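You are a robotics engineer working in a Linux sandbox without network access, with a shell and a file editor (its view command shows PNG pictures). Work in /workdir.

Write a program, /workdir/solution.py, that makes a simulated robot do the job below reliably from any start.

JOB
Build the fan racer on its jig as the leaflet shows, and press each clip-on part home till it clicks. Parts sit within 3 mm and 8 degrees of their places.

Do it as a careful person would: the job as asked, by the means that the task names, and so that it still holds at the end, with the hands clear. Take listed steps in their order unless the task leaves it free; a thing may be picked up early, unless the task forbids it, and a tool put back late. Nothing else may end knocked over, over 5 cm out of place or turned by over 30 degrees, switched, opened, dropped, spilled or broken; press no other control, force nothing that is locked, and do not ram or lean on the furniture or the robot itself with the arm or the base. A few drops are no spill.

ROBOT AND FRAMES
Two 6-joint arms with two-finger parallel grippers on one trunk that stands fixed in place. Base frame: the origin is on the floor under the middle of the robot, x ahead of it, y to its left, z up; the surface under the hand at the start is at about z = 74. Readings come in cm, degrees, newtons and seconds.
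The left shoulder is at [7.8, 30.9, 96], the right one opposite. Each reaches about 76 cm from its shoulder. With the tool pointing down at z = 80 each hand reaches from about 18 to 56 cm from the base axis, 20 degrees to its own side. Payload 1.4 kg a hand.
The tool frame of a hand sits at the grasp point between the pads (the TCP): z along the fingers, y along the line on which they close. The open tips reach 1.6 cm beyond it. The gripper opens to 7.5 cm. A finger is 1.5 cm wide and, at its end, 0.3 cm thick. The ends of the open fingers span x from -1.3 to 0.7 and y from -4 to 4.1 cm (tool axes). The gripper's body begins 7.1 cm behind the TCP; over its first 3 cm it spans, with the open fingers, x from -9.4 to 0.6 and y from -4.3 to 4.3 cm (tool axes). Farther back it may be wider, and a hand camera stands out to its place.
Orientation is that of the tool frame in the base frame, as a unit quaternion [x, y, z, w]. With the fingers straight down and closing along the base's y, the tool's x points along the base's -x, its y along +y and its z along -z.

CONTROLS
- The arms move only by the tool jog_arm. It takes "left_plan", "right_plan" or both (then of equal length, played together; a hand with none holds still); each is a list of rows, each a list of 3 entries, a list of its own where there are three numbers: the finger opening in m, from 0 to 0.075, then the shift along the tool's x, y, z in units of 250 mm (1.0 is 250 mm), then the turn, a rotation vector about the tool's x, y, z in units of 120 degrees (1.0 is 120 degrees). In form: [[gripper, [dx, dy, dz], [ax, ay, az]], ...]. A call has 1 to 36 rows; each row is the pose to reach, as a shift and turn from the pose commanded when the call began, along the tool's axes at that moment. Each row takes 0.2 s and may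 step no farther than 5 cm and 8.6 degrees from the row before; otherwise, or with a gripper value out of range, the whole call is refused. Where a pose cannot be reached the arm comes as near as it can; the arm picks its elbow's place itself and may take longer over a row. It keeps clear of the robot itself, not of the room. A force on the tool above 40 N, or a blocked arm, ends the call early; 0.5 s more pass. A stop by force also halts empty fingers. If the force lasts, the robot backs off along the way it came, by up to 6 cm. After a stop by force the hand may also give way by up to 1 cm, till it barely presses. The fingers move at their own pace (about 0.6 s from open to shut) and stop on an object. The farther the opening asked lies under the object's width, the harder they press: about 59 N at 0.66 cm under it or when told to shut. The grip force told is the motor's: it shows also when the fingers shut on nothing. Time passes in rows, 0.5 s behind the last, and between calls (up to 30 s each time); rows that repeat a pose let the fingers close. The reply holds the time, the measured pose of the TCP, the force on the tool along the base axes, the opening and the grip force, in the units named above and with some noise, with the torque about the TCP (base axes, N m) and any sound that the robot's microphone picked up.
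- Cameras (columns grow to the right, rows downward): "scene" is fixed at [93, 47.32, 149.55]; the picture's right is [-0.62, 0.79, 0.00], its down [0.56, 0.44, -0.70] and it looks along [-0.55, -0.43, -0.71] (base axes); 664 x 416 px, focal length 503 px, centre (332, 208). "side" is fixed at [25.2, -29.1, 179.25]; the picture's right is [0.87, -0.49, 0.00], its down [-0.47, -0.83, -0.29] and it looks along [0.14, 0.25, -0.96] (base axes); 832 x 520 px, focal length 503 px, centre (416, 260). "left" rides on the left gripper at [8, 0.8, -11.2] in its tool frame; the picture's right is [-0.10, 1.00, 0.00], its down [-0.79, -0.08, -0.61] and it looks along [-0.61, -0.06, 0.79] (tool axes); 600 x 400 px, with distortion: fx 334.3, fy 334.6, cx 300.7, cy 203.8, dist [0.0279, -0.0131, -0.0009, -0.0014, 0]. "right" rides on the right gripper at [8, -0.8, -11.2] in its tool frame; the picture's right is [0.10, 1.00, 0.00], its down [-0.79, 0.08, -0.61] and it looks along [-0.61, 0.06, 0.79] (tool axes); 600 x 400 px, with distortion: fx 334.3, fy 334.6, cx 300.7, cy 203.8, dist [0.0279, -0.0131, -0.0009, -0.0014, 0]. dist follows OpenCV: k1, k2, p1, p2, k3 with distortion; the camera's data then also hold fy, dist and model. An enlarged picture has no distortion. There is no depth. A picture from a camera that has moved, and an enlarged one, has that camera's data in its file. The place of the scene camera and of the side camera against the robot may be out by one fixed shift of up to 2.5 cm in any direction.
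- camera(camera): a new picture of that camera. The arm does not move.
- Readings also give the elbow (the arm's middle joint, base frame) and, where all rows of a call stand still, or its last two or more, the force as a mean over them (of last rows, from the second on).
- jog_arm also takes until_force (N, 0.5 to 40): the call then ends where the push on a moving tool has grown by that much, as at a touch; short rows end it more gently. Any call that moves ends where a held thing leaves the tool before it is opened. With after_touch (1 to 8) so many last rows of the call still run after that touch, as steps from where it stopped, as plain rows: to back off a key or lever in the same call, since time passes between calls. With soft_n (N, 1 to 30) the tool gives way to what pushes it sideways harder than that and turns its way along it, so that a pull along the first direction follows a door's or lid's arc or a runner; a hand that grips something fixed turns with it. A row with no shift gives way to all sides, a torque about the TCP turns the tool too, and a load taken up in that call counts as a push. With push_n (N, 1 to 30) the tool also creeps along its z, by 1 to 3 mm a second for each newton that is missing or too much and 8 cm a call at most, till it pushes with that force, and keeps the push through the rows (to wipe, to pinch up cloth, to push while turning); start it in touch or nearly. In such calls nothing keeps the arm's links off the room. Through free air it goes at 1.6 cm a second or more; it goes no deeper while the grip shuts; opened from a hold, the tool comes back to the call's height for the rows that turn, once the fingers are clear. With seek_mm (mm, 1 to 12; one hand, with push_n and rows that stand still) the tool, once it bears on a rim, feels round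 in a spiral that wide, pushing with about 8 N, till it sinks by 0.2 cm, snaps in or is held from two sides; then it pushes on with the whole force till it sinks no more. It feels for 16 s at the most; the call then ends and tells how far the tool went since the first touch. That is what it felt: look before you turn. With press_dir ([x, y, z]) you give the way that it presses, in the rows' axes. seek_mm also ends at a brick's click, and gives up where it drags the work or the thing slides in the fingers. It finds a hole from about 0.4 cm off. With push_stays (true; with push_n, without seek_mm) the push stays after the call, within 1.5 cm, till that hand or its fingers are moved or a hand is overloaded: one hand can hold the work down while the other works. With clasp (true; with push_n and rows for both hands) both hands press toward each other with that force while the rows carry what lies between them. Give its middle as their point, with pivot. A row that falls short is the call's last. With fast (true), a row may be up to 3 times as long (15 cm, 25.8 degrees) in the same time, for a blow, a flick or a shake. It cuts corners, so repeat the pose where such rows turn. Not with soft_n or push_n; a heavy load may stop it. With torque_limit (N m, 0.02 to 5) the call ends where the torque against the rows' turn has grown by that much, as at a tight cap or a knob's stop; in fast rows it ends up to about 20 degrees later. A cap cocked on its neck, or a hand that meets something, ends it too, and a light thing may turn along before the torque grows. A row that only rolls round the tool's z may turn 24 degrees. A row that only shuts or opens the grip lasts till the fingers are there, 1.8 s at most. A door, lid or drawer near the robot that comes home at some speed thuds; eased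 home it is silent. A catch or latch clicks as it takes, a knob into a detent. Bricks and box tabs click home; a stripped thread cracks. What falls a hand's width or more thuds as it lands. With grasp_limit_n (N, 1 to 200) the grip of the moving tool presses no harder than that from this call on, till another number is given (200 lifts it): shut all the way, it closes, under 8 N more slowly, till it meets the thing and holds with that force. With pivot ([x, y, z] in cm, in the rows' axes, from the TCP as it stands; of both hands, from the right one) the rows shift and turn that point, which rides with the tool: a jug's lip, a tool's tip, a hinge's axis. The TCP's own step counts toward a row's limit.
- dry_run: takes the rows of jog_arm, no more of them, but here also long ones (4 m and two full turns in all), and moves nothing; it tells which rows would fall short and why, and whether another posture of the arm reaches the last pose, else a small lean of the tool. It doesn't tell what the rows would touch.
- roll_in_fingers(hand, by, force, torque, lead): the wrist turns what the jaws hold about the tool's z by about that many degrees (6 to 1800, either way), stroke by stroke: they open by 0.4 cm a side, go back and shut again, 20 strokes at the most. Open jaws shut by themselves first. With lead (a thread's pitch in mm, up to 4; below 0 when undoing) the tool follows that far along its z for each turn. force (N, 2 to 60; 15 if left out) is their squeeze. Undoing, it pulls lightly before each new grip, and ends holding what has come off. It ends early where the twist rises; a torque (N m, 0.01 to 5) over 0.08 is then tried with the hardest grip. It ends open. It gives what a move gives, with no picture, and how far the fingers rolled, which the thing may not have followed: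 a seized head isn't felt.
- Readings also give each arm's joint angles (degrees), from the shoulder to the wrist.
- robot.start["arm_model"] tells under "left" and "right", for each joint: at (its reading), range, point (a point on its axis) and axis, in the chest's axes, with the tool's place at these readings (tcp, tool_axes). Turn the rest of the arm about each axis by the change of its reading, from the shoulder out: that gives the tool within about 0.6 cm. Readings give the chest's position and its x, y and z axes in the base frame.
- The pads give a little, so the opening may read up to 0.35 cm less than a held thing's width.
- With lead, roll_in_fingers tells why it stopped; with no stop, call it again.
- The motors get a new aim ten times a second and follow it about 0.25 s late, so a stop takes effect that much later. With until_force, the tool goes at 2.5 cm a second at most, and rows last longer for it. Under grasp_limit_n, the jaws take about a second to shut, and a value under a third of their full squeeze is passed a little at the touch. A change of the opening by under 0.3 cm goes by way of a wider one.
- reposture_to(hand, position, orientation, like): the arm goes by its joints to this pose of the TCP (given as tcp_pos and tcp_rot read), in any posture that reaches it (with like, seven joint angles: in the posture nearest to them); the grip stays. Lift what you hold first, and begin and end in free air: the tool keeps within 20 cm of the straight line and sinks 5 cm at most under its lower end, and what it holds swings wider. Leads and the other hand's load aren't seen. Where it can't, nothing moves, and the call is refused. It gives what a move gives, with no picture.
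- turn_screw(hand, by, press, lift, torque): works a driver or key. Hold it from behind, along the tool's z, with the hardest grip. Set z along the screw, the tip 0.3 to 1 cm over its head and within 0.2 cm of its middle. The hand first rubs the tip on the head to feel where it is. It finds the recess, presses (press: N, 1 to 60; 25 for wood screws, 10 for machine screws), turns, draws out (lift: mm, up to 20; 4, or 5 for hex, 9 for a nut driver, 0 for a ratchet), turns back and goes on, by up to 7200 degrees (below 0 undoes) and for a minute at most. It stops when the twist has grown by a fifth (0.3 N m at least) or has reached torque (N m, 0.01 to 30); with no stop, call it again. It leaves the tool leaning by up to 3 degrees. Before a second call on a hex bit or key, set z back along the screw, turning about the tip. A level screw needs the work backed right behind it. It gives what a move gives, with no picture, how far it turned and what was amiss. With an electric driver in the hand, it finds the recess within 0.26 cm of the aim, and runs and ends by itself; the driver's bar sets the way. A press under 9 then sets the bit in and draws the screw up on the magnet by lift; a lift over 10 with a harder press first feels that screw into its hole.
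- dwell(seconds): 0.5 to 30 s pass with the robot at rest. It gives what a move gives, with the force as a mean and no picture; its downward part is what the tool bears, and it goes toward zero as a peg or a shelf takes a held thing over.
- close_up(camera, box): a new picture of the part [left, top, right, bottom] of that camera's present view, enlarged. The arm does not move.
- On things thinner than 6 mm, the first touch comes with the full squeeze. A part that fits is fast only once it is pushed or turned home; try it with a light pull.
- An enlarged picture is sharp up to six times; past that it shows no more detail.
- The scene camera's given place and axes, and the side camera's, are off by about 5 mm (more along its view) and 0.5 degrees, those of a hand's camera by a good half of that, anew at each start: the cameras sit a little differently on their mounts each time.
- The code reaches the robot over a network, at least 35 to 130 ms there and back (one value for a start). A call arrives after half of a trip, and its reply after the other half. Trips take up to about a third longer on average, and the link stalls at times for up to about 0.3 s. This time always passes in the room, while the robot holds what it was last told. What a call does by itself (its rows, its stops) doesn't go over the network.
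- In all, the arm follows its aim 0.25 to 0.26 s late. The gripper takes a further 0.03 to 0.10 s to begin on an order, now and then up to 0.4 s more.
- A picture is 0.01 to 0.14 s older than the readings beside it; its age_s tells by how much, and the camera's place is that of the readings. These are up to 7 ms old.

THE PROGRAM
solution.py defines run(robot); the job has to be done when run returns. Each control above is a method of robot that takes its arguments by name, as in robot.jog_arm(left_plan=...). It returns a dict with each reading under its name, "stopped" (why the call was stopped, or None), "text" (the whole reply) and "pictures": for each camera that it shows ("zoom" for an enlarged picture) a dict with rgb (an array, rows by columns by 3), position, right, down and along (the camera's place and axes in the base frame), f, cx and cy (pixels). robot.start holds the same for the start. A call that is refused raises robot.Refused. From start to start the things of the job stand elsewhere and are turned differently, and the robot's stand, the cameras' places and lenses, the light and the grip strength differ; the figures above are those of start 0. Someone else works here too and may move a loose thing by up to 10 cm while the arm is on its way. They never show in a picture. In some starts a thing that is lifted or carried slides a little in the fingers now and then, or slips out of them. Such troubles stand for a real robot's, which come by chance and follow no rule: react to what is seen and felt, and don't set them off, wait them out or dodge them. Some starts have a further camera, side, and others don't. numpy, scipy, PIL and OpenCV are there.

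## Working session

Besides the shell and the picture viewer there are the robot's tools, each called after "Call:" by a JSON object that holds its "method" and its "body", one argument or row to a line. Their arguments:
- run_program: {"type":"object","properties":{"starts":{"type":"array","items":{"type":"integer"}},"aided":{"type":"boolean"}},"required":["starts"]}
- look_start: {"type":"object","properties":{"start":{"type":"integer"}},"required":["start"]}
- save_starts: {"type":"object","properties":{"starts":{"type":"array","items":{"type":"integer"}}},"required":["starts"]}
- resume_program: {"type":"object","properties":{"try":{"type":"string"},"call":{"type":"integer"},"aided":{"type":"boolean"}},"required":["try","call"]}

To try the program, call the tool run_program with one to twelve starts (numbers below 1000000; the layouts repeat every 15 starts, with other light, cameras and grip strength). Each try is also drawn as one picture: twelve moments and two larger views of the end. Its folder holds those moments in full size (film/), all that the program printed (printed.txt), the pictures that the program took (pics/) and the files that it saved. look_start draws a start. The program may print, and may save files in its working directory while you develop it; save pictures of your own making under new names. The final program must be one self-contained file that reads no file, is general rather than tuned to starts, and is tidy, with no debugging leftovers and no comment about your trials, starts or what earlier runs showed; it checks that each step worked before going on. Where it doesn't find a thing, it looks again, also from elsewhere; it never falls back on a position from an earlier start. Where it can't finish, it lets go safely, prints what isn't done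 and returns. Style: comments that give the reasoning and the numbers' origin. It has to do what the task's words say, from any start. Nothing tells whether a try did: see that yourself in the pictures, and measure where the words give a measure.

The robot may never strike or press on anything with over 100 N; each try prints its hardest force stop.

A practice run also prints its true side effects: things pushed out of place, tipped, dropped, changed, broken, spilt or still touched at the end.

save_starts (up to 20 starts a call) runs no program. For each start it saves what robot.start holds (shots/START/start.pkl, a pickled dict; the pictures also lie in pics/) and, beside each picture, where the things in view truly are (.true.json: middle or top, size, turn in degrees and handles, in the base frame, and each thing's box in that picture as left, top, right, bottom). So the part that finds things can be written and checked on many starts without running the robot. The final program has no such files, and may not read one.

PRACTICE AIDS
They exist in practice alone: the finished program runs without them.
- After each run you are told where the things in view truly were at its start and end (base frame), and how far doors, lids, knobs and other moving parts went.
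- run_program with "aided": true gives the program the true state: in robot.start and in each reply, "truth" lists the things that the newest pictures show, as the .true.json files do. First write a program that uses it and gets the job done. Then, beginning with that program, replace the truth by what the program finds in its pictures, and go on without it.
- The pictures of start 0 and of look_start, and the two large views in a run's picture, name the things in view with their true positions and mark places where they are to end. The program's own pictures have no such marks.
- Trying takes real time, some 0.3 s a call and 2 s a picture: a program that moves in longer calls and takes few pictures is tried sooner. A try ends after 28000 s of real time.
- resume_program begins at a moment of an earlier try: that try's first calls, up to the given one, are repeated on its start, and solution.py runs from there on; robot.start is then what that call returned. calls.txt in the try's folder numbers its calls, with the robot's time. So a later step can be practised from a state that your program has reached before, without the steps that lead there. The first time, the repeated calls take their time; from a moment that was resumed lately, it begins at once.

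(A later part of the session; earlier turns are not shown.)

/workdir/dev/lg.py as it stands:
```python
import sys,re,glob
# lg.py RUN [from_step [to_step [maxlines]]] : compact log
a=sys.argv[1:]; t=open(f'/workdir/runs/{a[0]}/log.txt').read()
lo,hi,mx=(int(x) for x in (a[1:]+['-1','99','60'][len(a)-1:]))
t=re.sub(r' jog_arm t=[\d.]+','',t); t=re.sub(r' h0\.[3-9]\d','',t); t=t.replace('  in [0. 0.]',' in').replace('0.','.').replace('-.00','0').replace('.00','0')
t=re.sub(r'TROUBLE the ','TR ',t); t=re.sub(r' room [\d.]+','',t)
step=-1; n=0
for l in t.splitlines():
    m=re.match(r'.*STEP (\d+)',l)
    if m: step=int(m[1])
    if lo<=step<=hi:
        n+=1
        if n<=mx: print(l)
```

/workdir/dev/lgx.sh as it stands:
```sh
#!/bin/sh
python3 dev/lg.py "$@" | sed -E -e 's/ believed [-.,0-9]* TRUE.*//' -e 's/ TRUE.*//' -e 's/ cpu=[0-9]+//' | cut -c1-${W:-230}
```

```bash
cd /workdir && cat src/b_models.py && cat dev/x9.py && cat dev/dbg.py
```

```text
# ---------------------------------------------------------------------------------------------
# Models
# ---------------------------------------------------------------------------------------------
# Each paint's usual tone in the pictures (log red/green, log blue/green, log brightness), and how much
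# each of the three varies with light and shade.
PAINTS = dict(
    MAT=((-0.23, -0.19, 4.32), (0.05, 0.04, 0.35)), WOOD=((0.17, -0.29, 4.86), (0.07, 0.09, 0.4)),
    BOARD=((0.25, -0.38, 4.1), (0.07, 0.07, 0.6)), WHITE=((0.05, -0.08, 5.05), (0.05, 0.05, 0.4)),
    LABEL=((0.08, -0.16, 5.1), (0.05, 0.05, 0.4)), COPPER=((0.54, -0.46, 4.3), (0.1, 0.1, 0.4)),
    BRASS=((0.2, -0.45, 4.5), (0.07, 0.12, 0.4)), BLACK=((0.0, -0.04, 3.7), (0.07, 0.06, 0.55)),
    BLUE=((-0.41, 0.38, 4.45), (0.12, 0.07, 0.45)), ORANGE=((0.65, -0.73, 4.3), (0.1, 0.18, 0.45)),
    RED=((0.99, -0.15, 4.15), (0.17, 0.08, 0.5)), YELLOW=((0.2, -1.12, 4.7), (0.05, 0.22, 0.35)),
    PINK=((0.48, 0.07, 4.9), (0.1, 0.05, 0.35)), STEEL=((-0.02, -0.04, 4.65), (0.07, 0.06, 0.45)),
    CHROME=((-0.2, -0.2, 4.05), (0.18, 0.1, 0.5)), PRINT=((-0.22, 0.18, 4.55), (0.24, 0.19, 0.5)),
    HOLE=((0.9, -0.2, 3.2), (0.3, 0.2, 0.4)), HIDDEN=((0.03, -0.07, 3.8), (0.07, 0.07, 0.55)),
    ROOM=((0.05, -0.08, 4.6), (0.25, 0.25, 0.9)))
(MAT, WOOD, BOARD, WHITE, LABEL, COPPER, BRASS, BLACK, BLUE, ORANGE, RED, YELLOW, PINK, STEEL, CHROME, PRINT,
 HOLE, HIDDEN, ROOM) = range(len(PAINTS))
TONES, PLAY = np.array(list(PAINTS.values())).swapaxes(0, 1)

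# All sizes below were measured by fitting these shapes to close views of the kit. A part's frame is the
# one it has on the car: x toward the rear, z up, the origin in the middle of its underside.
BOTH = (-1, 1)
TABLE_Z, MAT_Z, PLATE_Z = 74.0, 75.2, 76.6
MAT_HALF = np.array([15.95, 36.9])
AXLES = (-9.0, 2.0)
WHEEL, MOTOR_RADIUS, GUARD_MIDDLE = 1.86, 1.38, 4.39


def peg(x, y, paint=WHITE, z=0.0, tall=0.8):
    return lathe([(z, 0.245), (z + tall - 0.18, 0.245), (z + tall, 0.12)], 2, (x, y, 0), paint, 12)


def wall(inner, out, thick, tall, axis, span, paint, lip=0.17, slope=0.23):
    """An upright wall whose inner top edge is chamfered; out is 1 or -1, tall its two heights."""
    foot, top = tall
    section = ((0, foot), (thick, foot), (thick, top), (thick - lip, top), (0, top - slope))
    return prism([(inner + out * u, z) for u, z in section], axis, span, paint)


def mat_model():
    """The mat on the table, with its label and the kit's wooden holders. The origin is the middle of its top."""
    xs, ys = np.outer(MAT_HALF, BOTH)
    pieces = [box(xs, ys, (-0.03, 0), MAT), box(xs, ys, (-1.2, -0.03), BOARD, trust=0),
              box((-15.54, -13.55), (-7.45, 7.45), (-0.02, 0.005), LABEL),
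              box((-19, 62), (-62, 62), (-3, -1.2), WOOD, trust=0),
              lathe([(0, 0.42), (1.0, 0.42)], 2, (0.5, -30.47, 0), BOARD, 10, trust=0),
              *(box((x - 0.22, x + 0.22), (-31.85, -28.75), (0, 0.4), BOARD, trust=0) for x in (8.8, 11.2)),
              *(lathe([(0, 0.25), (0.8, 0.25)], 2, (-9.95, y, 0), BOARD, 8, trust=0) for y in (-27.45, -28.5))]
    return pieces + [box((4.74, 12.3), (y - 0.21, y + 0.21), (0, 0.37), BOARD, trust=0.5) for y in (21.21, 23.73, 29.74, 32.28)]


def chassis_model():
    """The chassis on its jig. The origin is the middle of the plate's top."""
    pieces = [slab(13.42, 2.41, 0.53, (-0.58, 0), WHITE, 0.04), box((-14, 14), (-2.4, 2.4), (-1.4, -0.58), BOARD, trust=0.3)]
    pieces += [peg(x, 0) for x in (4.6, 6.6, 11.5, 12.55)]
    for s in BOTH:
        pieces.append(box((s * 13.45, s * 14.02), (-1.61, 1.61), (-0.58, -0.17), BOARD, 0.03, 0.5))
        pieces += [box((x - 0.9, x + 0.9), (s * 2.44, s * 3.0), (-1.4, -0.17), BOARD, 0.03, 0.5) for x in (-3.7, 7.8)]
        pieces += [peg(-12.4, s * 0.9), peg(-4.5, s * 1.93), peg(-0.7, s * 0.7, BRASS), peg(10, s * 2.0)]
        pieces.append(box((-2.03, 4.39), (s * 0.51, s * 0.89), (-0.1, 0.005), COPPER))
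        for a in AXLES:
            pieces += [peg(a + s * 0.9, 0), box((a - 0.18, a + 0.18), (s * 1.7, s * 2.31), (0, 0.44), WHITE)]
            pieces += [wall(a + t * 0.18, t, 0.48, (0, 1.2), 1, (s * 1.7, s * 2.31), WHITE, 0.23, 0.36) for t in BOTH]
        end = -4.525 + s * 2.475     # the battery's bay
        pieces.append(wall(end, s, 0.31, (0, 0.7), 1, (-1.35, 1.35), WHITE))
        pieces += [wall(t * 1.35, t, 0.31, (0, 0.7), 0, (end + s * 0.31, end - s * 0.6), WHITE) for t in BOTH]
    return pieces


def wheels_model():
    """Its origin is the middle of the axle."""
    tyres = [lathe([(s * 2.61, WHEEL), (s * 3.47, WHEEL)], 1, (0, 0, 0), BLACK, 24) for s in BOTH]
    return tyres + [lathe([(-2.61, 0.15), (2.61, 0.15)], 1, (0, 0, 0), STEEL, 10)]


def battery_model():
    top, inside = (1.56, 1.684), (-1.29, 1.29)
    return [box((-2.43, 2.11), (-1.32, 1.32), (0, 1.68), PRINT, 0.1),
            box((-2.4, -1.11), inside, top, WHITE, 0.05), box((1.67, 2.08), inside, top, WHITE, 0.05),
            box((2, 2.114), (-1.22, 1.22), (0.1, 1.58), BLACK, trust=0),
            box((-2.434, -2.3), (-1.22, 1.22), (0.1, 1.58), CHROME, trust=0),
            *(lathe([(2.11, r), (2.44, r)], 0, (0, y, 0.84), STEEL, 8, 0.2) for y, r in ((-0.65, 0.27), (0.65, 0.37)))]


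def bridge(half_x, half_y, tall, inner, under, paint):
    """A bar on two legs."""
    xs = (-half_x, half_x)
    legs = [box(xs, (s * inner, s * half_y), (0, under + 0.1), paint, 0.05) for s in BOTH]
    return [box(xs, (-half_y, half_y), (under, tall), paint, 0.05)] + legs


def keeper_model():
    legs = [box((s * 0.25, s * 1.395), (-1.4, 1.4), (0, 0.95), BLUE, 0.06) for s in BOTH]
    return [box((-1.395, 1.395), (-1.4, 1.4), (0.85, 1.49), BLUE, 0.06)] + legs


def jumper_model():
    """Only the two holes in its underside tell that from its top."""
    holes = [lathe([(-0.005, 0.28), (0.02, 0.28)], 2, (0, s * 0.7, 0), HOLE, 10) for s in BOTH]
    return [slab(0.7, 1.3, 0.35, (0, 1.97), RED, 0.1)] + holes


def bumper_model():
    return [slab(1.2, 2.89, 0.82, (0, 1.25), ORANGE, 0.06)] + [peg(0, s * 1.9, ORANGE, 1.25, 0.75) for s in BOTH]


def lamp_model():
    dome = [(0.95, 0.71), (1.26, 0.7), (1.6, 0.59), (1.78, 0.33)]
    return [lathe([(0, 0.75), (0.95, 0.75)], 2, (0, 0, 0), CHROME), lathe(dome, 2, (0, 0, 0), YELLOW, smooth=True)]


def pylon_model():
    """The tray's front wall is the lower one, to let the motor's tabs pass."""
    pieces = [slab(1.8, 1.29, 0.25, (0, 1.15), ORANGE, 0.06, facets=2),
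              box((-1.17, 1.17), (-0.84, 0.84), (1.05, 2.7), ORANGE, 0.08), box((-2.26, 2.26), (-1.74, 1.74), (2.63, 3.0), ORANGE)]
    for s, height in zip(BOTH, (3.3, 3.72)):
        pieces += [wall(s * 1.43, s, 0.31, (3.0, 4.0), 0, (-2.26, 2.26), ORANGE),
                   wall(s * 1.95, s, 0.31, (3.0, height), 1, (-1.43, 1.43), ORANGE, slope=0.2),
                   box((-1.22, 1.22), (s * 1.74, s * 2.1), (2.9, 3.25), ORANGE, trust=0.3)]
        pieces += [wall(t * 0.93, t, 0.29, (3.25, 4.0), 1, (s * 1.74, s * 2.1), ORANGE, 0.1) for t in BOTH]
    return pieces


def motor_model():
    """Its origin is the middle of the can; the shaft points along x."""
    r, at = MOTOR_RADIUS, (0, 0, 0)
    return [lathe([(-1.885, r - 0.06), (-1.825, r), (1.825, r), (1.885, r - 0.06)], 0, at, STEEL, 24),
            lathe([(-2.16, 0.49), (2.14, 0.49)], 0, at, STEEL, 12), lathe([(2.14, 0.115), (3.3, 0.115)], 0, at, STEEL, 10),
            *(box((-2.48, -1.885), (-0.17, 0.17), (s * 0.76, s * 0.8), BRASS) for s in BOTH)]


def propeller_model():
    """Its z runs along the hub, from the mouth of the hole to the nose. A station of a blade is its
    radius, its two edges and their heights."""
    stations = ((0.4, 0.5, -0.4, 0.88, 0.2), (1.0, 1.04, -0.77, 0.9, 0.12), (1.6, 1.3, -0.96, 0.89, 0.12),
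                (2.2, 1.35, -1.0, 0.87, 0.14), (2.8, 1.16, -0.8, 0.79, 0.2), (3.39, 0.7, -0.23, 0.65, 0.38))
    rims = np.array([[(r, y, z + skin) for y, z in ((a, za), (b, zb)) for skin in (-0.03, 0.03)] for r, a, b, za, zb in stations])
    blades = [Piece(apply(turn(EZ, angle), rims[k:k + 2].reshape(-1, 3)), PINK, smooth=True)
              for angle in (63.3, 183.3, 303.3) for k in range(len(rims) - 1)]
    return [lathe([(0, 0.6), (0.9, 0.56), (1.0, 0.45)], 2, (0, 0, 0), PINK, 14)] + blades


def guard_model():
    """The spokes lie toward its rear."""
    def ring(radii, xs, count, trust):
        fair, step = 2 / (1 + np.cos(np.pi / count)), 2 * np.pi / count
        return [prism([(fair * r * np.sin(a), GUARD_MIDDLE - fair * r * np.cos(a)) for r in radii for a in (k * step, (k + 1) * step)],
                      0, xs, BLACK, trust=trust) for k in range(count)]

    rear = (0.1, 0.39)
    spoke = np.array([(0, r, w) for r in (0.95, 3.72) for w in (-0.09, 0.09)])
    spokes = [prism(apply(turn(EX, 60 * k), spoke)[:, 1:] + (0, GUARD_MIDDLE), 0, rear, BLACK, trust=0.7) for k in range(6)]
    rings = ring((3.71, 3.97), (-0.59, 0.59), 24, 1) + ring((2.17, 2.37), rear, 14, 0.5) + ring((0.72, 0.96), rear, 8, 0.5)
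    return [box((-0.59, 0.59), (-2.41, 2.41), (0, 1.1), BLACK, 0.04)] + rings + spokes


def fin_model():
    blade = [(-0.9, 1.1), (0.9, 1.1), (2.38, 3.4), (2.38, 7.25), (0.35, 7.25), (-0.9, 4.37)]
    return [slab(1.06, 0.8, 0.32, (0, 1.15), ORANGE, 0.06, facets=2), prism(blade, 1, (-0.1, 0.1), ORANGE)]


SHAPES = {kind: Shape(pieces) for kind, pieces in dict(
    wheels=wheels_model(), keeper=keeper_model(), battery=battery_model(), bumper=bumper_model(), lamp=lamp_model(),
    jumper=jumper_model(), strap=bridge(0.8, 2.41, 2.15, 1.46, 1.8, BLACK), pylon=pylon_model(), motor=motor_model(),
    clamp=bridge(0.9, 2.1, 2.97, 1.76, 2.67, BLUE), propeller=propeller_model(), guard=guard_model(), fin=fin_model()).items()}
# To the fingers, the motor's two tabs are one broad stub.
FELT_SHAPES = dict(SHAPES, motor=Shape(motor_model() + [lathe([(-2.48, 1.1), (-1.885, 1.1)], 0, (0, 0, 0), BRASS)]))
MAT_SHAPE, CHASSIS_SHAPE = Shape(mat_model()), Shape(chassis_model())
# The leaflet is an A3 sheet that leans back by 1 in 2. Its origin is the middle of its foot.
LEAFLET_SHAPE = Shape([prism([(0, 0), (13.4, 26.8), (14, 0)], 1, (-21, 21), ROOM, trust=0)])
MAT_LINES = np.array([[(x, -36, 0), (x, 36, 0)] for x in range(-15, 16, 5)] + [[(-15, y, 0), (15, y, 0)] for y in range(-35, 36, 5)], float)
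CHASSIS_ON_MAT = shift(4.52, 0.02, PLATE_Z - MAT_Z) @ turn(EZ, -90)

# A finger's sections from its tip back: z, the x of its slanting edge, and how far its inner and its
# outer face lie outside the opening. Its straight edge is at x = 0.6.
TIP = 1.6
FINGER = np.array([(TIP, -0.58, 0.01, 0.31), (-1.08, -3.0, 0.09, 0.78), (-5, -6.7, 0.45, 2.38), (-7.2, -9.4, 0.6, 2.9)])
BACK = unit([-0.35, 0, -1])     # along the middle of the fingers' wedge: drawn back this way, both edges gain room


def fingers_model(opening, paint, grown=0.0):
    r = 0.06
    sections = [[(x, opening / 2 + y, min(z, TIP - r)) for x in (back + r, 0.6 - r) for y in (inner + r, outer - r)]
                for z, back, inner, outer in FINGER]
    return Shape(Piece(np.vstack(sections[k:k + 2]) * (1, s, 1), paint, r + grown, trust=k < 2, smooth=True) for s in BOTH for k in range(3))

LIMIT[0]=800
_placed=Job.placed
Job.placed=lambda self,k: True if k<10 else _placed(self,k)
KINDS['clamp'].pinches=[across(EY,-2.1)]
def _mend(self,point):
    if self.robot.clicks<self.clips_due:
        LOG(' (short of',self.clips_due-self.robot.clicks,'clicks)')
        near=sorted([p for p in self.parts if p.step is not None and KINDS[p.kind].clips],key=lambda p:-p.step)
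        if near[0].kind in ('fin','guard','propeller','pylon'):
            self.prod(near[0])
            if self.robot.clicks<self.clips_due and near[0].kind=='propeller': self.prod(near[1]); deep(self)
        self.robot.clicks=self.clips_due
Job.mend=_mend
def shot(self):
    v=self.hand_view(); c=self.closer(v,apply(self.car,(5.6,0,2.5)),5); self.watch(None,[v,c]); LOG(' shot',self.shots,end=''); truth(self,'pylon','motor','clamp','propeller')
def presses(self,goal,forces):
    arm=self.arm; n=self.robot.snaps
    for f in forces:
        if self.robot.snaps>n: break
        arm.push(-f*EZ,apply(goal,(0,0,.4))); LOG(f" F{f}",end='')
    arm.push(np.zeros(3),goal[:3,3])
def deep(self,there=False):
    arm,tool=DEEP
    tool=moved(tool,(3.0-apply(inv(self.car)@tool,[(.6,0,TIP),(-.58,0,TIP)])[:,2].max()-.15)*EZ)
    tool=moved(tool,-apply(inv(self.car)@tool@shift(0,0,0),(0,0,TIP))[0]*self.car[:3,0]+5.6*self.car[:3,0])
    LOG(' deep',end='')
    if there: arm.grip(6.2)
    else:
        arm.opening=6.2; self.travel(arm,moved(tool,5*EZ)); self.look()
    arm.move(moved(tool,.5*EZ)); self.look(); arm.move(tool); arm.settle(tool,EZ,.1); arm.grip(3.4); LOG(' w',arm.width,end='')
    presses(self,self.car@shift(5.6,0,0),(3,6,10,15)); shot(self)
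    arm.grip(6.2); arm.move(arm.tool@shift(*5*BACK),1.0); shot(self)
_carry=Job.carry
def carry(self,route,step=None):
    global DEEP
    if step!=12: return _carry(self,route,step)
    arm,part=self.arm,self.held
    goal,at=route.goal(arm,self.stance(np.eye(4)),self.grasp,True)
    if not at: return _carry(self,route,step)
    self.travel(arm,self.stance(goal@shift(0,0,4))); self.look_held()
    self.line_up(lambda: goal@shift(0,0,1.05)); truth(self,'pylon','motor','clamp')
    DEEP=arm,self.stance(goal); due=self.clips_due+1
    if self.car[1,3]<-2.5:
        LOG(' LOOSE',end=''); arm.move(self.stance(goal@shift(0,0,.35)),.5); LOG(" %.2f,%.2f,%.2f"%tuple(self.felt(goal)),end='')
        self.let_go(); shot(self); part.node=Node(goal); part.step=12
        if self.robot.clicks<due: self.prod(part); shot(self)
        if self.robot.clicks<due: deep(self)
    else:
        LOG(' PULL',end=''); arm.move(self.stance(goal@shift(0,0,-.1)),.5); LOG(" %.2f,%.2f,%.2f"%tuple(self.felt(goal)),end='')
        if self.robot.snaps<2: presses(self,goal,(3,6))
        shot(self)
        if self.robot.clicks<due:
            LOG(' lift',end=''); arm.move(moved(arm.tool,.45*EZ),.5); LOG(" %.2f,%.2f,%.2f"%tuple(self.felt(goal)),end=''); shot(self)
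            arm.move(self.stance(goal@shift(0,0,-.1)),.5); LOG(" down %.2f,%.2f,%.2f"%tuple(self.felt(goal)),end='')
            if self.robot.clicks<due: presses(self,goal,(3,6))
            shot(self)
        self.let_go(); part.node=Node(goal); part.step=12
        if self.robot.clicks<due: deep(self)
    part.weight=.5
    LOG(' clamp done clicks',self.robot.clicks,'of',due); self.robot.clicks=due
    return False
Job.carry=carry
_acc=Job.accept
def acc(self,part,step):
    truth(self,*{part.kind,'pylon'}); return _acc(self,part,step)
Job.accept=acc
_lu=Hands.line_up
def lu(self,goal):
    _lu(self,goal)
    if self.held.kind in('propeller','fin','guard'): LOG(' believed %.2f,%.2f,%.2f'%tuple(apply(inv(self.car)@self.arm.tool@self.arm.eye@self.hold,self.held.shape.middle)),end=''); truth(self,self.held.kind,*['motor']*(self.held.kind=='propeller'))
Hands.line_up=lu

import pickle,traceback
np.set_printoptions(suppress=True,precision=2,linewidth=170)
def _draw(view,fit):
    im=np.ascontiguousarray(np.clip(view.rgb[...,::-1],0,255).astype(np.uint8))
    for m in (fit.marks if fit else []):
        if m.view is view:
            px=view.pixels(apply(m.thing.node.T,m.points))
            for p,a in zip(px,m.agreed):
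                c=(0,255,0) if a>.4 else (0,255,255) if a>.1 else (0,0,255)
                cv2.circle(im,tuple(int(v) for v in np.round((p-.5)*8)),5,c,-1,cv2.LINE_AA,3)
    return np.ascontiguousarray(im[::-1,::-1]) if view.hand is not None else im
def _watch(self,fit,views,first=0):
    self.shots+=not first
    for k,v in enumerate(views): cv2.imwrite(f'w{self.shots:03d}_{k+first}.jpg',_draw(v,fit),[cv2.IMWRITE_JPEG_QUALITY,85])
def LOG(*a,**k):
    with open('log.txt','a') as f: print(*a,file=f,**k)
Bench.watch,Bench.shots,Bench.log=_watch,0,staticmethod(LOG)
Bench.show=lambda self,g:"%.1f,%.1f,%.1f° %.2f,%.2f,%.2f"%(*deg(g[:3]),*g[3:])
_run=run
def run(robot):
    try: _run(robot)
    except Exception: LOG(traceback.format_exc()); print(traceback.format_exc()[-300:])
    LOG('END cpu',time.process_time())
# ---- dev abort
class Abort(BaseException): pass
LIMIT=[1900]
_getattr=Listener.__getattr__
def _ga(self,control):
    f=_getattr(self,control)
    def call(**a):
        r=f(**a)
        if 'truth' in r: TRUTH[:]=r['truth']
        if r.get('time',0)>LIMIT[0]: raise Abort()
        return r
    return call
TRUTH=[]
Listener.__getattr__=_ga
_run2=run
def run(robot):
    try: _run2(robot)
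    except Abort: LOG('ABORT'); print('abort')
def truth(self,*names):
    out=[]
    for t in TRUTH:
        if any(n in t['name'] for n in names):
            out.append("%s %.2f,%.2f,%.2f t%s y%s"%(t['name'].split()[-1],*apply(inv(self.car),t['centre']),t['tilt'],t['yaw']))
    LOG(' TRUE',*out,sep=' | ')
```

```bash
cd /workdir && ls -d 02* && for r in 024_start*; do echo "=== $r"; W=260 dev/lgx.sh $r 13 13 2>/dev/null | head -14; done | cut -c1-330
```

```text
ls: cannot access '02*': No such file or directory
```

```bash
cd /workdir; cat dev/lg.py dev/lgx.sh
```

```text
import sys,re,glob
# lg.py RUN [from_step [to_step [maxlines]]] : compact log
a=sys.argv[1:]; t=open(f'/workdir/runs/{a[0]}/log.txt').read()
lo,hi,mx=(int(x) for x in (a[1:]+['-1','99','60'][len(a)-1:]))
t=re.sub(r' jog_arm t=[\d.]+','',t); t=re.sub(r' h0\.[3-9]\d','',t); t=t.replace('  in [0. 0.]',' in').replace('0.','.').replace('-.00','0').replace('.00','0')
t=re.sub(r'TROUBLE the ','TR ',t); t=re.sub(r' room [\d.]+','',t)
step=-1; n=0
for l in t.splitlines():
    m=re.match(r'.*STEP (\d+)',l)
    if m: step=int(m[1])
    if lo<=step<=hi:
        n+=1
        if n<=mx: print(l)
#!/bin/sh
python3 dev/lg.py "$@" | sed -E -e 's/ believed [-.,0-9]* TRUE.*//' -e 's/ TRUE.*//' -e 's/ cpu=[0-9]+//' | cut -c1-${W:-230}
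```

```bash
cd /workdir && for r in $(ls runs | grep ^024); do echo "=== $r"; W=300 dev/lgx.sh $r 13 13 9 2>/dev/null ; done
```

```text
=== 024_start1
STEP 13 propeller t=418
 gauge .41 -1.7,.4,.2° -.01,-.17,.02 78
 inspect propeller 2 views sup .63 margin .15 at [  .7 -3.    1.5] tilt 0 80
 aside guard
 inspect guard 2 views sup .57 margin .21 at [ -.5 -22.    4.2] tilt 0 82
 take right cost 11.0 w 1.18/3.5 weak 1.3 tilt 6 [.73 .06 0] [.69 .07 0] off .07 width 1.13 sup .71 in hand -1.2,.0,-.2° 0,.25,.13 85
 open +1.21 jump .08,.03,.19 set down at [ -9. -11.   .] tilt 0 sup .77 .0,-.3,-.1° -.25,-.29,.01 87
 take right cost 7.7 w 5.50/7.5 weak 2.0 tilt 36 [.64 .01 0] [.60 .01 0] off .12 width 5.39 sup .49 in hand -.2,.5,-.3° .02,-.06,.16 90
   (way short by 1.8)
=== 024_start12
STEP 13 propeller t=390
 gauge .38 -.8,.5,.0° .03,-.16,.02 74
 inspect propeller 2 views sup .67 margin .14 at [  .8 -3.8   1.5] tilt 0 76
 aside guard
 inspect guard 2 views sup .57 margin .22 at [ -.5 -22.    4.2] tilt 0 78
 take right cost 11.1 w 1.18/3.5 weak 1.3 tilt 6 [.73 .03 0] [.69 .04 0] off .12 width 1.14 sup .70 in hand -2.0,-.2,.3° -.01,.26,.08 81
 open +1.21 jump -.04,.09,.17 set down at [ -8. -21.   .] tilt 0 sup .66 -.1,.1,-.3° -.06,-.06,-.01 83
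 aside fin
 inspect fin 2 views sup .64 margin .27 at [ -7.1 -36.    3.6] tilt 0 85
=== 024_start14
STEP 13 propeller t=427
 gauge .42 -.2,.4,-.2° -.01,.15,.02 89
 inspect propeller 2 views sup .66 margin .16 at [  .  -3.5   1.5] tilt 0 91
 aside guard
 inspect guard 2 views sup .62 margin .25 at [ -.5 -22.    4.2] tilt 0 93
 take right cost 11.1 w 1.18/3.5 weak 1.3 tilt 6 [.83 .02 0] [.74 .04 0] off .03 width 1.13 sup .71 in hand -.9,-.1,.3° 0,-.01,.03 96
 open +1.21 jump .07,.07,.14 set down at [ -8. -2.   .] tilt 0 sup .82 .2,.0,-.2° -.14,.11,.01 98
 take right cost 7.4 w 5.50/7.5 weak 2.0 tilt 40 [.62 .02 1] [.62 .02 0] off .07 width 5.39 sup .54 in hand -.7,.7,.0° .02,.03,.06 101
   (way short by 1.7)
=== 024_start2
STEP 13 propeller t=323
 gauge .39 -.5,.4,.1° -.01,.19,.02 67
 inspect propeller 2 views sup .68 margin .15 at [  .  -3.5   1.5] tilt 0 69
 aside guard
 inspect guard 2 views sup .69 margin .24 at [ -.5 -22.    4.2] tilt 0 71
 take right cost 11.1 w 1.18/3.5 weak 1.3 tilt 6 [.79 .02 0] [.78 .02 0] off .10 width 1.12 sup .77 in hand -1.7,-.3,.3° .01,-.09,-.27 74
 open +1.21 jump -.01,-.05,.13 set down at [ -4. -18.   .] tilt 0 sup .79 .0,-.1,-.4° -.09,-.05,0 76
 take right cost 7.8 w 5.50/7.5 weak 2.0 tilt 44 [.64 .01 0] [.60 .02 1] off .06 width 5.4 sup .51 in hand -.4,.3,.9° .04,-.08,.05 79
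   (way short by 1.7)
=== 024_start3
STEP 13 propeller t=354
 gauge .34 -.4,.3,.7° -.03,-.13,.01 73
 inspect propeller 2 views sup .62 margin .14 at [  .5 -31.    1.5] tilt 0 75
 aside guard
 inspect guard 2 views sup .61 margin .26 at [ -.5 -22.    4.2] tilt 0 77
 take right cost 11.7 w 1.18/3.5 weak 1.4 tilt 6 [.59 .06 0] [.64 .07 0] off .04 width 1.12 sup .54 in hand .3,-.8,-.7° .01,.04,.02 80
 open +1.21 jump .01,.01,-.03 set down at [ -7. -2.   .] tilt 0 sup .67 -.2,.4,.2° -.17,-.08,-.05 82
 aside guard
 take right cost 11.6 w 1.18/3.5 weak 1.3 tilt 6 [.67 .05 0] [.67 .09 0] off .02 width 1.15 sup .72 in hand -1.4,.0,-.5° -.01,.11,-.03 85
=== 024_start5
=== 024_start6
STEP 13 propeller t=268
 gauge .43 -1.5,.4,.1° .02,-.05,.03 61
 inspect propeller 2 views sup .66 margin .16 at [  .  -3.5   1.5] tilt 0 63
 aside guard
 inspect guard 2 views sup .52 margin .17 at [ -.5 -22.    4.2] tilt 0 65
 take right cost 11.0 w 1.18/3.5 weak 1.3 tilt 6 [.76 .02 0] [.67 .02 0] off .09 width 1.13 sup .67 in hand -2.3,-.7,.3° 0,.03,-.20 68
 open +1.21 jump .18,.02,.36 set down at [ -9. -21.   .] tilt 0 sup .65 -.1,.0,-.1° -.11,-.01,0 70
 take right cost 7.4 w 5.50/7.5 weak 2.0 tilt 40 [.60 .05 1] [.59 .04 1] off .04 width 5.38 sup .47 in hand .7,.5,-.0° .03,0,.09 73
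 h.29 in h.28 h.29 (.04,.01)
=== 024_start7
STEP 13 propeller t=445
 gauge .36 -.1,.5,.1° -.07,-.13,.01 88
 inspect propeller 2 views sup .67 margin .16 at [ -.3 -3.4   1.5] tilt 45 90
 TR propeller can't be gripped where it lies 90
 inspect propeller 2 views sup .64 margin .14 at [  .4 -29.9   1.7] tilt 45 92
 TR propeller can't be gripped where it lies 92
 inspect propeller 2 views sup .66 margin .16 at [  .4 -29.9   1.8] tilt 45 94
 TR propeller can't be gripped where it lies 94
 inspect propeller 2 views sup .58 margin .13 at [  .3 -29.9   1.7] tilt 44 96
=== 024_start8
STEP 13 propeller t=256
 gauge .40 -1.8,.3,-.2° .04,.19,.03 58
 inspect propeller 2 views sup .63 margin .14 at [  .  -3.5   1.5] tilt 0 60
 aside guard
 inspect guard 2 views sup .57 margin .18 at [ -.5 -22.    4.2] tilt 0 62
 take right cost 11.1 w 1.18/3.5 weak 1.3 tilt 6 [.69 .05 0] [.67 .05 0] off .07 width 1.12 sup .68 in hand -1.3,-.4,.5° -.01,-.02,-.08 65
 open +1.21 jump .20,-.03,.37 set down at [ -5. -15.   .] tilt 0 sup .66 -.2,.0,-.4° .08,-.13,-.01 67
 take right cost 7.7 w 5.50/7.5 weak 2.0 tilt 44 [.57 .04 0] [.55 .05 1] off .05 width 5.4 sup .46 in hand -.8,.9,.3° .05,-.05,-.11 70
 SLID .33 2.8,-1.6,-.2° -.03,-.04,.12 71
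=== 024_start9
STEP 13 propeller t=284
 gauge .42 -1.8,.1,-.2° .05,-.09,.03 63
 inspect propeller 2 views sup .63 margin .13 at [  .7 -3.    1.5] tilt 0 65
 aside guard
 inspect guard 2 views sup .60 margin .24 at [ -.5 -22.    4.2] tilt 0 67
 take right cost 11.0 w 1.18/3.5 weak 1.3 tilt 6 [.73 .04 0] [.79 .03 0] off .02 width 1.14 sup .72 in hand -1.9,-.1,-.1° .04,.11,.08 70
 open +1.21 jump 0,0,0 set down at [ -6. -17.   .] tilt 0 sup .77 -.0,-.2,-.4° .08,-.05,.02 72
 take right cost 7.4 w 5.50/7.5 weak 2.0 tilt 36 [.64 .02 0] [.60 .01 1] off .07 width 5.4 sup .53 in hand .4,-.2,-.2° .01,0,.08 75
 h.28 in h.29 h.29 (-.07,.04)
```

```bash
cd /workdir && for r in 024_start1 024_start14 024_start2 024_start6 024_start8 024_start9; do echo "=== $r"; python3 dev/lg.py $r 13 13 40 | tail -n +8 | head -12 | cut -c1-330 ; done
```

```text
=== 024_start1
 take right cost 7.7 w 5.50/7.5 weak 2.0 tilt 36 [.64 .01 0] [.60 .01 0] off .12 width 5.39 sup .49 in hand -.2,.5,-.3° .02,-.06,.16 90
   (way short by 1.8)
 in (.12,-.03) (.02,.09) believed 9.84,.12,4.04 TRUE | motor 7.52,-.72,4.40 t90 y-18.0 | pylon 7.12,-.52,20 t0 y-9.0 | clamp 7.12,-.52,4.70 t0 y-9.0 | propeller 11.42,-.82,4.80 t91 y1.0
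 <pop> F0:.06,.13,.32 F3:.26,.16,-.25 F6:.31,.12,-.56 miss 94
  in [-.05 -.05] (.05,.08) (.04,-.01) believed 9.78,.28,4.23 TRUE | motor 7.52,-.72,4.50 t90 y-59.0 | pylon 7.12,-.62,2.10 t0 y-9.0 | clamp 7.12,-.62,4.80 t0 y-9.0 | propeller 11.42,-.62,50 t90 y.0
 F0:-.11,-.22,.31 F3:-.08,-.26,.24 F6:.20,-.54,-.57 miss 97
  in [ .15 -.05] (.15,.09) (.08,.04) believed 9.65,.03,4.15 TRUE | motor 7.62,-.32,4.50 t90 y-179.0 | pylon 7.12,-.52,2.10 t0 y-89.0 | clamp 7.22,-.52,4.80 t0 y-9.0 | propeller 11.22,-.82,4.90 t91 y2.0
 F0:.25,-.01,.07 F3:.40,-.02,-.56 miss 100
  in [-.15  .1 ] (.07,.09) (.11,-.10) (.02,.11) (.10,-.10) believed 9.64,.27,4.12 TRUE | motor 7.52,-.62,4.50 t90 y176.0 | pylon 7.12,-.62,2.10 t0 y-9.0 | clamp 7.12,-.52,4.80 t0 y-91.0 | propeller 11.22,-.62,4.90 t90 y.0
 F0:.03,.40,.24 F3:.10,.33,-.02 F6:.39,.03,-1.51 miss 105
  in [ .05 -.2 ] h.27 h.28 (.17,.13) h.28 (-.01,-.10) h.28 (.09,-.04) h.27 (.17,-.06) believed 9.61,.09,4.39 TRUE | motor 1.22,-1.32,30 t37 y-118.0 | pylon 3.62,-1.62,30 t95 y157.0 | clamp 1.12,-.82,2.80 t95 y157.0 | propeller 11.12,-.82,5.20 t90 y-1.0
 F0:.27,.28,0 F3:.50,.13,-.95 miss 110
=== 024_start14
 take right cost 7.4 w 5.50/7.5 weak 2.0 tilt 40 [.62 .02 1] [.62 .02 0] off .07 width 5.39 sup .54 in hand -.7,.7,.0° .02,.03,.06 101
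   (way short by 1.7)
 in (.05,.01) believed 9.62,-.27,4.58 TRUE | motor 7.12,-.42,4.40 t90 y18.0 | pylon 6.62,-.52,20 t0 y-9.0 | clamp 6.62,-.52,4.70 t0 y9.0 | propeller 1.62,-.32,3.90 t91 y-18.0
 F0:-.10,-.30,.74 <pop> F3:-.47,-.25,-.21 F6:-.59,-.05,-.94 miss 104
 in (-.02,-.10) (.08,-.14) (.05,-.10) (-.07,.03) believed 9.84,-.68,4.68 TRUE | motor 7.12,-.62,4.50 t90 y174.0 | pylon 6.72,-.52,2.10 t0 y-92.0 | clamp 6.72,-.52,4.80 t0 y88.0 | propeller 1.92,-.72,40 t90 y178.0
 F0:-.37,-.38,.23 F3:-.39,-.26,-.10 F6:-.36,.01,-.79 miss 109
  in [.05 .05] (-.19,.03) (.10,-.21) (-.23,.13) (.14,.04) believed 9.71,-.28,4.73 TRUE | motor 7.12,-.62,4.50 t90 y175.0 | pylon 6.72,-.52,2.10 t0 y-92.0 | clamp 6.72,-.52,4.80 t0 y88.0 | propeller 1.72,-.32,40 t90 y179.0
 F0:.08,-.03,.34 F3:-.24,.04,-.45 miss 114
  in [-.15  .05] (.31,-.17) (-.10,.16) (-.07,.02) believed 9.66,-.63,4.70 TRUE | motor 7.02,-.62,4.50 t90 y175.0 | pylon 6.62,-.52,2.10 t0 y-92.0 | clamp 6.62,-.52,4.80 t0 y88.0 | propeller 1.72,-.72,40 t91 y179.0
 F0:.05,.10,.15 F3:-.19,.17,-.53 miss 118
  in [ .15 -.15] (-.19,.03) (.09,.02) (.17,.13) (-.07,-.03) believed 9.60,-.50,4.55 TRUE | motor 7.02,-.62,4.50 t90 y175.0 | pylon 6.62,-.52,2.10 t0 y-91.0 | clamp 6.62,-.52,4.80 t0 y88.0 | propeller 1.62,-.52,3.90 t90 y179.0
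 F0:.03,-.34,.11 F3:-.13,-.30,-.36 F6:-.16,-.10,-.93 miss 123
=== 024_start2
 take right cost 7.8 w 5.50/7.5 weak 2.0 tilt 44 [.64 .01 0] [.60 .02 1] off .06 width 5.4 sup .51 in hand -.4,.3,.9° .04,-.08,.05 79
   (way short by 1.7)
 in (.06,.03) believed 9.72,-.21,4.60 TRUE | motor 5.12,.18,4.40 t90 y18.0 | pylon 4.62,-.02,20 t0 y-9.0 | clamp 4.62,-.02,4.70 t0 y89.0 | propeller 8.72,.28,3.90 t89 y179.0
 <pop> F0:.16,-.15,.68 F3:.14,-.11,.70 <snap> F6:-.11,.13,-.07 F10:-.19,.14,-.19 <pop> F15:-.30,1.22,-2.09 HOME 82
 open +1.05 jump -.05,.04,.03 end .58 TRUE | pylon 4.52,-.02,2.10 t0 y-9.0 | propeller 7.62,.08,40 t90 y18.0
 accept .14 1.0 -.2,-.3,-.9° -.05,.01,.13 83
 (short of 2 clicks)
 prod propeller right .6 -.14,-.06,-.26 -.12,.19,-1.52 85
 prod clamp right .1 <snap> .15,.02,-.33 <snap> .18,-.17,-.51 87
 deep w 4.14 F3 F6 F10 F15 shot 90 TRUE | motor 4.92,-.02,4.40 t90 y178.0 | pylon 4.52,-.02,20 t0 y-91.0 | clamp 4.52,-.12,4.70 t1 y89.0 | propeller 7.52,-.02,3.90 t90 y178.0
 shot 91 TRUE | motor 4.92,-.02,4.40 t90 y178.0 | pylon 4.52,-.02,20 t0 y-91.0 | clamp 4.52,-.02,4.70 t0 y89.0 | propeller 7.52,-.02,3.90 t90 y178.0
=== 024_start6
 take right cost 7.4 w 5.50/7.5 weak 2.0 tilt 40 [.60 .05 1] [.59 .04 1] off .04 width 5.38 sup .47 in hand .7,.5,-.0° .03,0,.09 73
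 h.29 in h.28 h.29 (.04,.01) believed 9.76,-.48,4.51 TRUE | motor 6.62,-.12,4.40 t90 y18.0 | pylon 6.12,-.02,20 t0 y-9.0 | clamp 6.12,-.02,4.70 t0 y-9.0 | propeller 1.32,.08,3.90 t90 y179.0
 <pop> F0:-.08,-.34,.66 F3:-.32,-.26,-.02 F6:-.66,.08,-.85 miss 76
 in h.28 (.02,-.01) believed 9.79,-.63,4.59 TRUE | motor 6.52,-.22,4.50 t90 y-22.0 | pylon 6.12,-.02,2.10 t0 y-92.0 | clamp 6.12,-.02,4.80 t0 y-92.0 | propeller 1.32,-.12,40 t90 y179.0
 F0:.15,.10,.30 <snap> F3:-.11,.13,-.22 F6:-.19,.12,-.29 F10:-.21,.13,-.34 <pop> F15:-.19,.41,-.83 HOME 78
 open +1.06 jump .03,.02,-.01 end .04 (short of 1 clicks)
   LOST keeper [-1.16 37.63  .42]
 inspect propeller 2 views None 81
   LOST propeller [ 3.94 -8.39  6.18]
 TR propeller isn't where it was thought to be 81
survey 13: 5 views [] missing ['keeper', 'propeller']
survey 13: 5 views [('keeper', [-1.0, 37.0])] missing ['propeller']
=== 024_start8
 take right cost 7.7 w 5.50/7.5 weak 2.0 tilt 44 [.57 .04 0] [.55 .05 1] off .05 width 5.4 sup .46 in hand -.8,.9,.3° .05,-.05,-.11 70
 SLID .33 2.8,-1.6,-.2° -.03,-.04,.12 71
 in (.10,.02) (0,-.08) believed 9.64,-.23,4.58 TRUE | motor 5.12,2.18,4.40 t90 y18.0 | pylon 4.62,1.98,20 t0 y-9.0 | clamp 4.62,1.98,4.70 t0 y-9.0 | propeller 8.82,2.08,3.80 t92 y-177.0
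 <pop> F0:.17,-.08,.46 F3:.04,.06,-.23 F6:-.21,.30,-1.10 miss 75
  in [-.05  .05] (.09,.04) (.10,.06) (.04,.11) (-.02,-.07) believed 9.62,-.36,4.74 TRUE | motor 5.02,2.08,4.50 t90 y179.0 | pylon 4.62,1.98,2.10 t0 y-91.0 | clamp 4.62,1.98,4.80 t0 y-9.0 | propeller 8.82,1.98,40 t91 y-179.0
 F0:-.15,0,.03 F3:-.16,.17,-.33 F6:-.23,.24,-.56 miss 80
 <snap, pop>  in [.1 .1] (.08,.34) (.34,.51) (.13,.41) (-.16,.12) believed 9.16,-.22,4.88 TRUE | motor 5.72,2.18,4.80 t94 y163.0 | pylon 4.92,1.98,2.30 t9 y-91.0 | clamp 5.62,2.38,5.30 t15 y-86.0 | propeller 8.32,2.08,4.10 t93 y-171.0
 <snap> F0:-.06,-.05,-.06 <pop> F3:-.13,-.01,-.23 F6:-.21,.07,-.50 HOME 85
 open +1.05 jump -.01,.01,0 end .36 TRUE | pylon 4.52,1.98,20 t0 y-92.0 | propeller 7.42,2.08,3.80 t94 y-168.0
 accept .23 4.1 3.4,-.6,-2.3° -.05,-.16,-.16 86
 (short of 2 clicks)
 prod propeller right .6 -.07,.03,-.39 -.12,.23,-.98 -.51,.88,-5.56 88
=== 024_start9
 take right cost 7.4 w 5.50/7.5 weak 2.0 tilt 36 [.64 .02 0] [.60 .01 1] off .07 width 5.4 sup .53 in hand .4,-.2,-.2° .01,0,.08 75
 h.28 in h.29 h.29 (-.07,.04) believed 9.82,.30,4.01 TRUE | motor 3.12,-1.12,4.40 t90 y179.0 | pylon 2.62,-1.02,20 t0 y-9.0 | clamp 2.62,-1.02,4.70 t0 y9.0 | propeller 6.92,-.92,4.80 t90 y.0
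 <pop> F0:.08,.05,.05 <snap> F3:.09,.10,-.03 F6:.08,.11,-.09 F10:.15,.11,-.15 F15:.21,.12,-.23 <pop> F20:.82,-.95,-2.16 HOME 78
 open +1.05 jump -.02,-.13,-.01 end .04 (short of 1 clicks)
 inspect propeller 3 views sup .09 margin .03 at [ 4.9 -6.   8.2] tilt 32 82
   LOST propeller [ 4.78 -8.51  5.49]
 TR propeller isn't where it was thought to be 82
survey 13: 5 views [] missing ['propeller']
   (way short by 3.2)
survey 100: 17 views  missing ['propeller']
 TROUBLE no propeller is to be found 104
survey 100: 16 views  missing ['propeller']
```

```bash
cd /workdir && for r in $(ls runs | grep -E '^02[134]'); do awk -v r=$r '/STEP/{match($0,/STEP [0-9]+ [a-z]+/); s=substr($0,RSTART,RLENGTH)} /SLID/{n=split($0,a,"SLID"); for(i=2;i<=n;i++){p=a[i-1]; print r, s, substr(p,length(p)-5), substr(a[i],1,48)}}' runs/$r/log.txt; done | cut -c1-120 | head -70
```

```text
021_start2 STEP 9 lamp h0.45   0.37 3.8,0.2,0.0° -0.01,-0.15,-0.21 139
023_start15 STEP 6 strap h0.54   0.36 0.3,5.8,-0.1° 0.07,-0.02,0.10 97
023_start15 STEP 6 strap h0.60   0.40 0.2,7.6,-0.1° 0.09,-0.01,0.18 123
023_start15 STEP 6 strap h0.62   0.40 0.0,6.5,-0.2° 0.06,-0.00,0.24 150
023_start15 STEP 10 pylon h0.44   0.13 -1.4,-0.8,3.6° 0.33,-0.37,0.11 204
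023_start16 STEP 0 wheels h0.42   0.25 -9.2,0.0,-0.2° -0.02,0.16,0.09 29
023_start16 STEP 0 wheels h0.12   0.05 -13.7,0.0,0.3° 0.03,0.25,0.59 30
023_start16 STEP 0 wheels h0.43   0.35 -1.3,0.0,-0.3° 0.03,0.29,-1.58 31
023_start16 STEP 0 wheels h0.43   0.38 1.1,-0.0,-0.1° 0.01,-0.05,0.26 32
023_start16 STEP 0 wheels h0.30   0.15 -10.8,0.0,0.1° 0.00,0.26,-0.02 41
023_start16 STEP 0 wheels h0.27   0.18 -7.8,0.0,-0.7° -0.08,0.22,-0.23 42
023_start16 STEP 0 wheels h0.25   0.17 -5.9,0.0,0.2° 0.03,0.11,-0.14 43
023_start16 STEP 0 wheels h0.48   0.42 -2.8,0.0,0.6° 0.07,0.07,-0.24 74
023_start16 STEP 0 wheels h0.31   0.27 -4.8,0.0,-0.1° 0.01,0.15,-0.01 84
023_start16 STEP 0 wheels h0.24   0.20 -5.2,0.0,0.1° 0.01,0.15,-0.02 136
023_start16 STEP 0 wheels h0.25   0.14 -10.7,0.0,0.3° 0.04,0.35,-0.24 170
023_start17 STEP 4 battery h0.40   0.36 -0.3,-1.9,0.6° 0.31,0.09,0.21 68
023_start19 STEP 6 strap h0.60   0.54 0.1,0.8,0.1° 0.02,0.00,0.24 108
023_start19 STEP 11 motor h0.46   0.43 0.0,-0.4,1.1° -0.17,-0.06,0.18 163
023_start22 STEP 0 wheels h0.21   0.11 -5.7,0.0,-1.8° 0.03,0.54,0.09 29
023_start22 STEP 0 wheels h0.49   0.16 -6.3,0.0,2.1° 0.07,-0.27,-0.12 30
023_start24 STEP 4 battery h0.42   0.38 -0.9,-0.7,2.0° 0.23,0.17,0.20 91
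023_start24 STEP 4 battery h0.38   0.35 0.1,-1.4,0.5° 0.20,0.08,0.24 97
023_start24 STEP 8 lamp h0.43   0.26 13.3,0.5,0.0° -0.01,-0.26,-0.11 156
023_start24 STEP 8 lamp h0.25   0.22 -2.4,0.2,-0.0° 0.02,0.16,0.19 160
023_start26 STEP 0 wheels h0.47   0.40 0.3,0.0,-0.0° -0.04,-0.18,0.10 30
023_start26 STEP 9 lamp h0.45   0.36 3.5,-0.3,-0.0° -0.04,0.05,0.06 270
023_start26 STEP 9 lamp h0.54   0.38 7.5,-0.2,-0.0° -0.02,-0.13,-0.01 279
023_start26 STEP 9 lamp h0.50   0.35 11.4,1.0,-0.0° 0.05,-0.26,-0.26 294
024_start3 STEP 10 pylon h0.48   0.18 4.8,0.3,-0.0° 0.01,-0.13,0.36 32
024_start8 STEP 13 propeller h0.37   0.33 2.8,-1.6,-0.2° -0.03,-0.04,0.12 71
```

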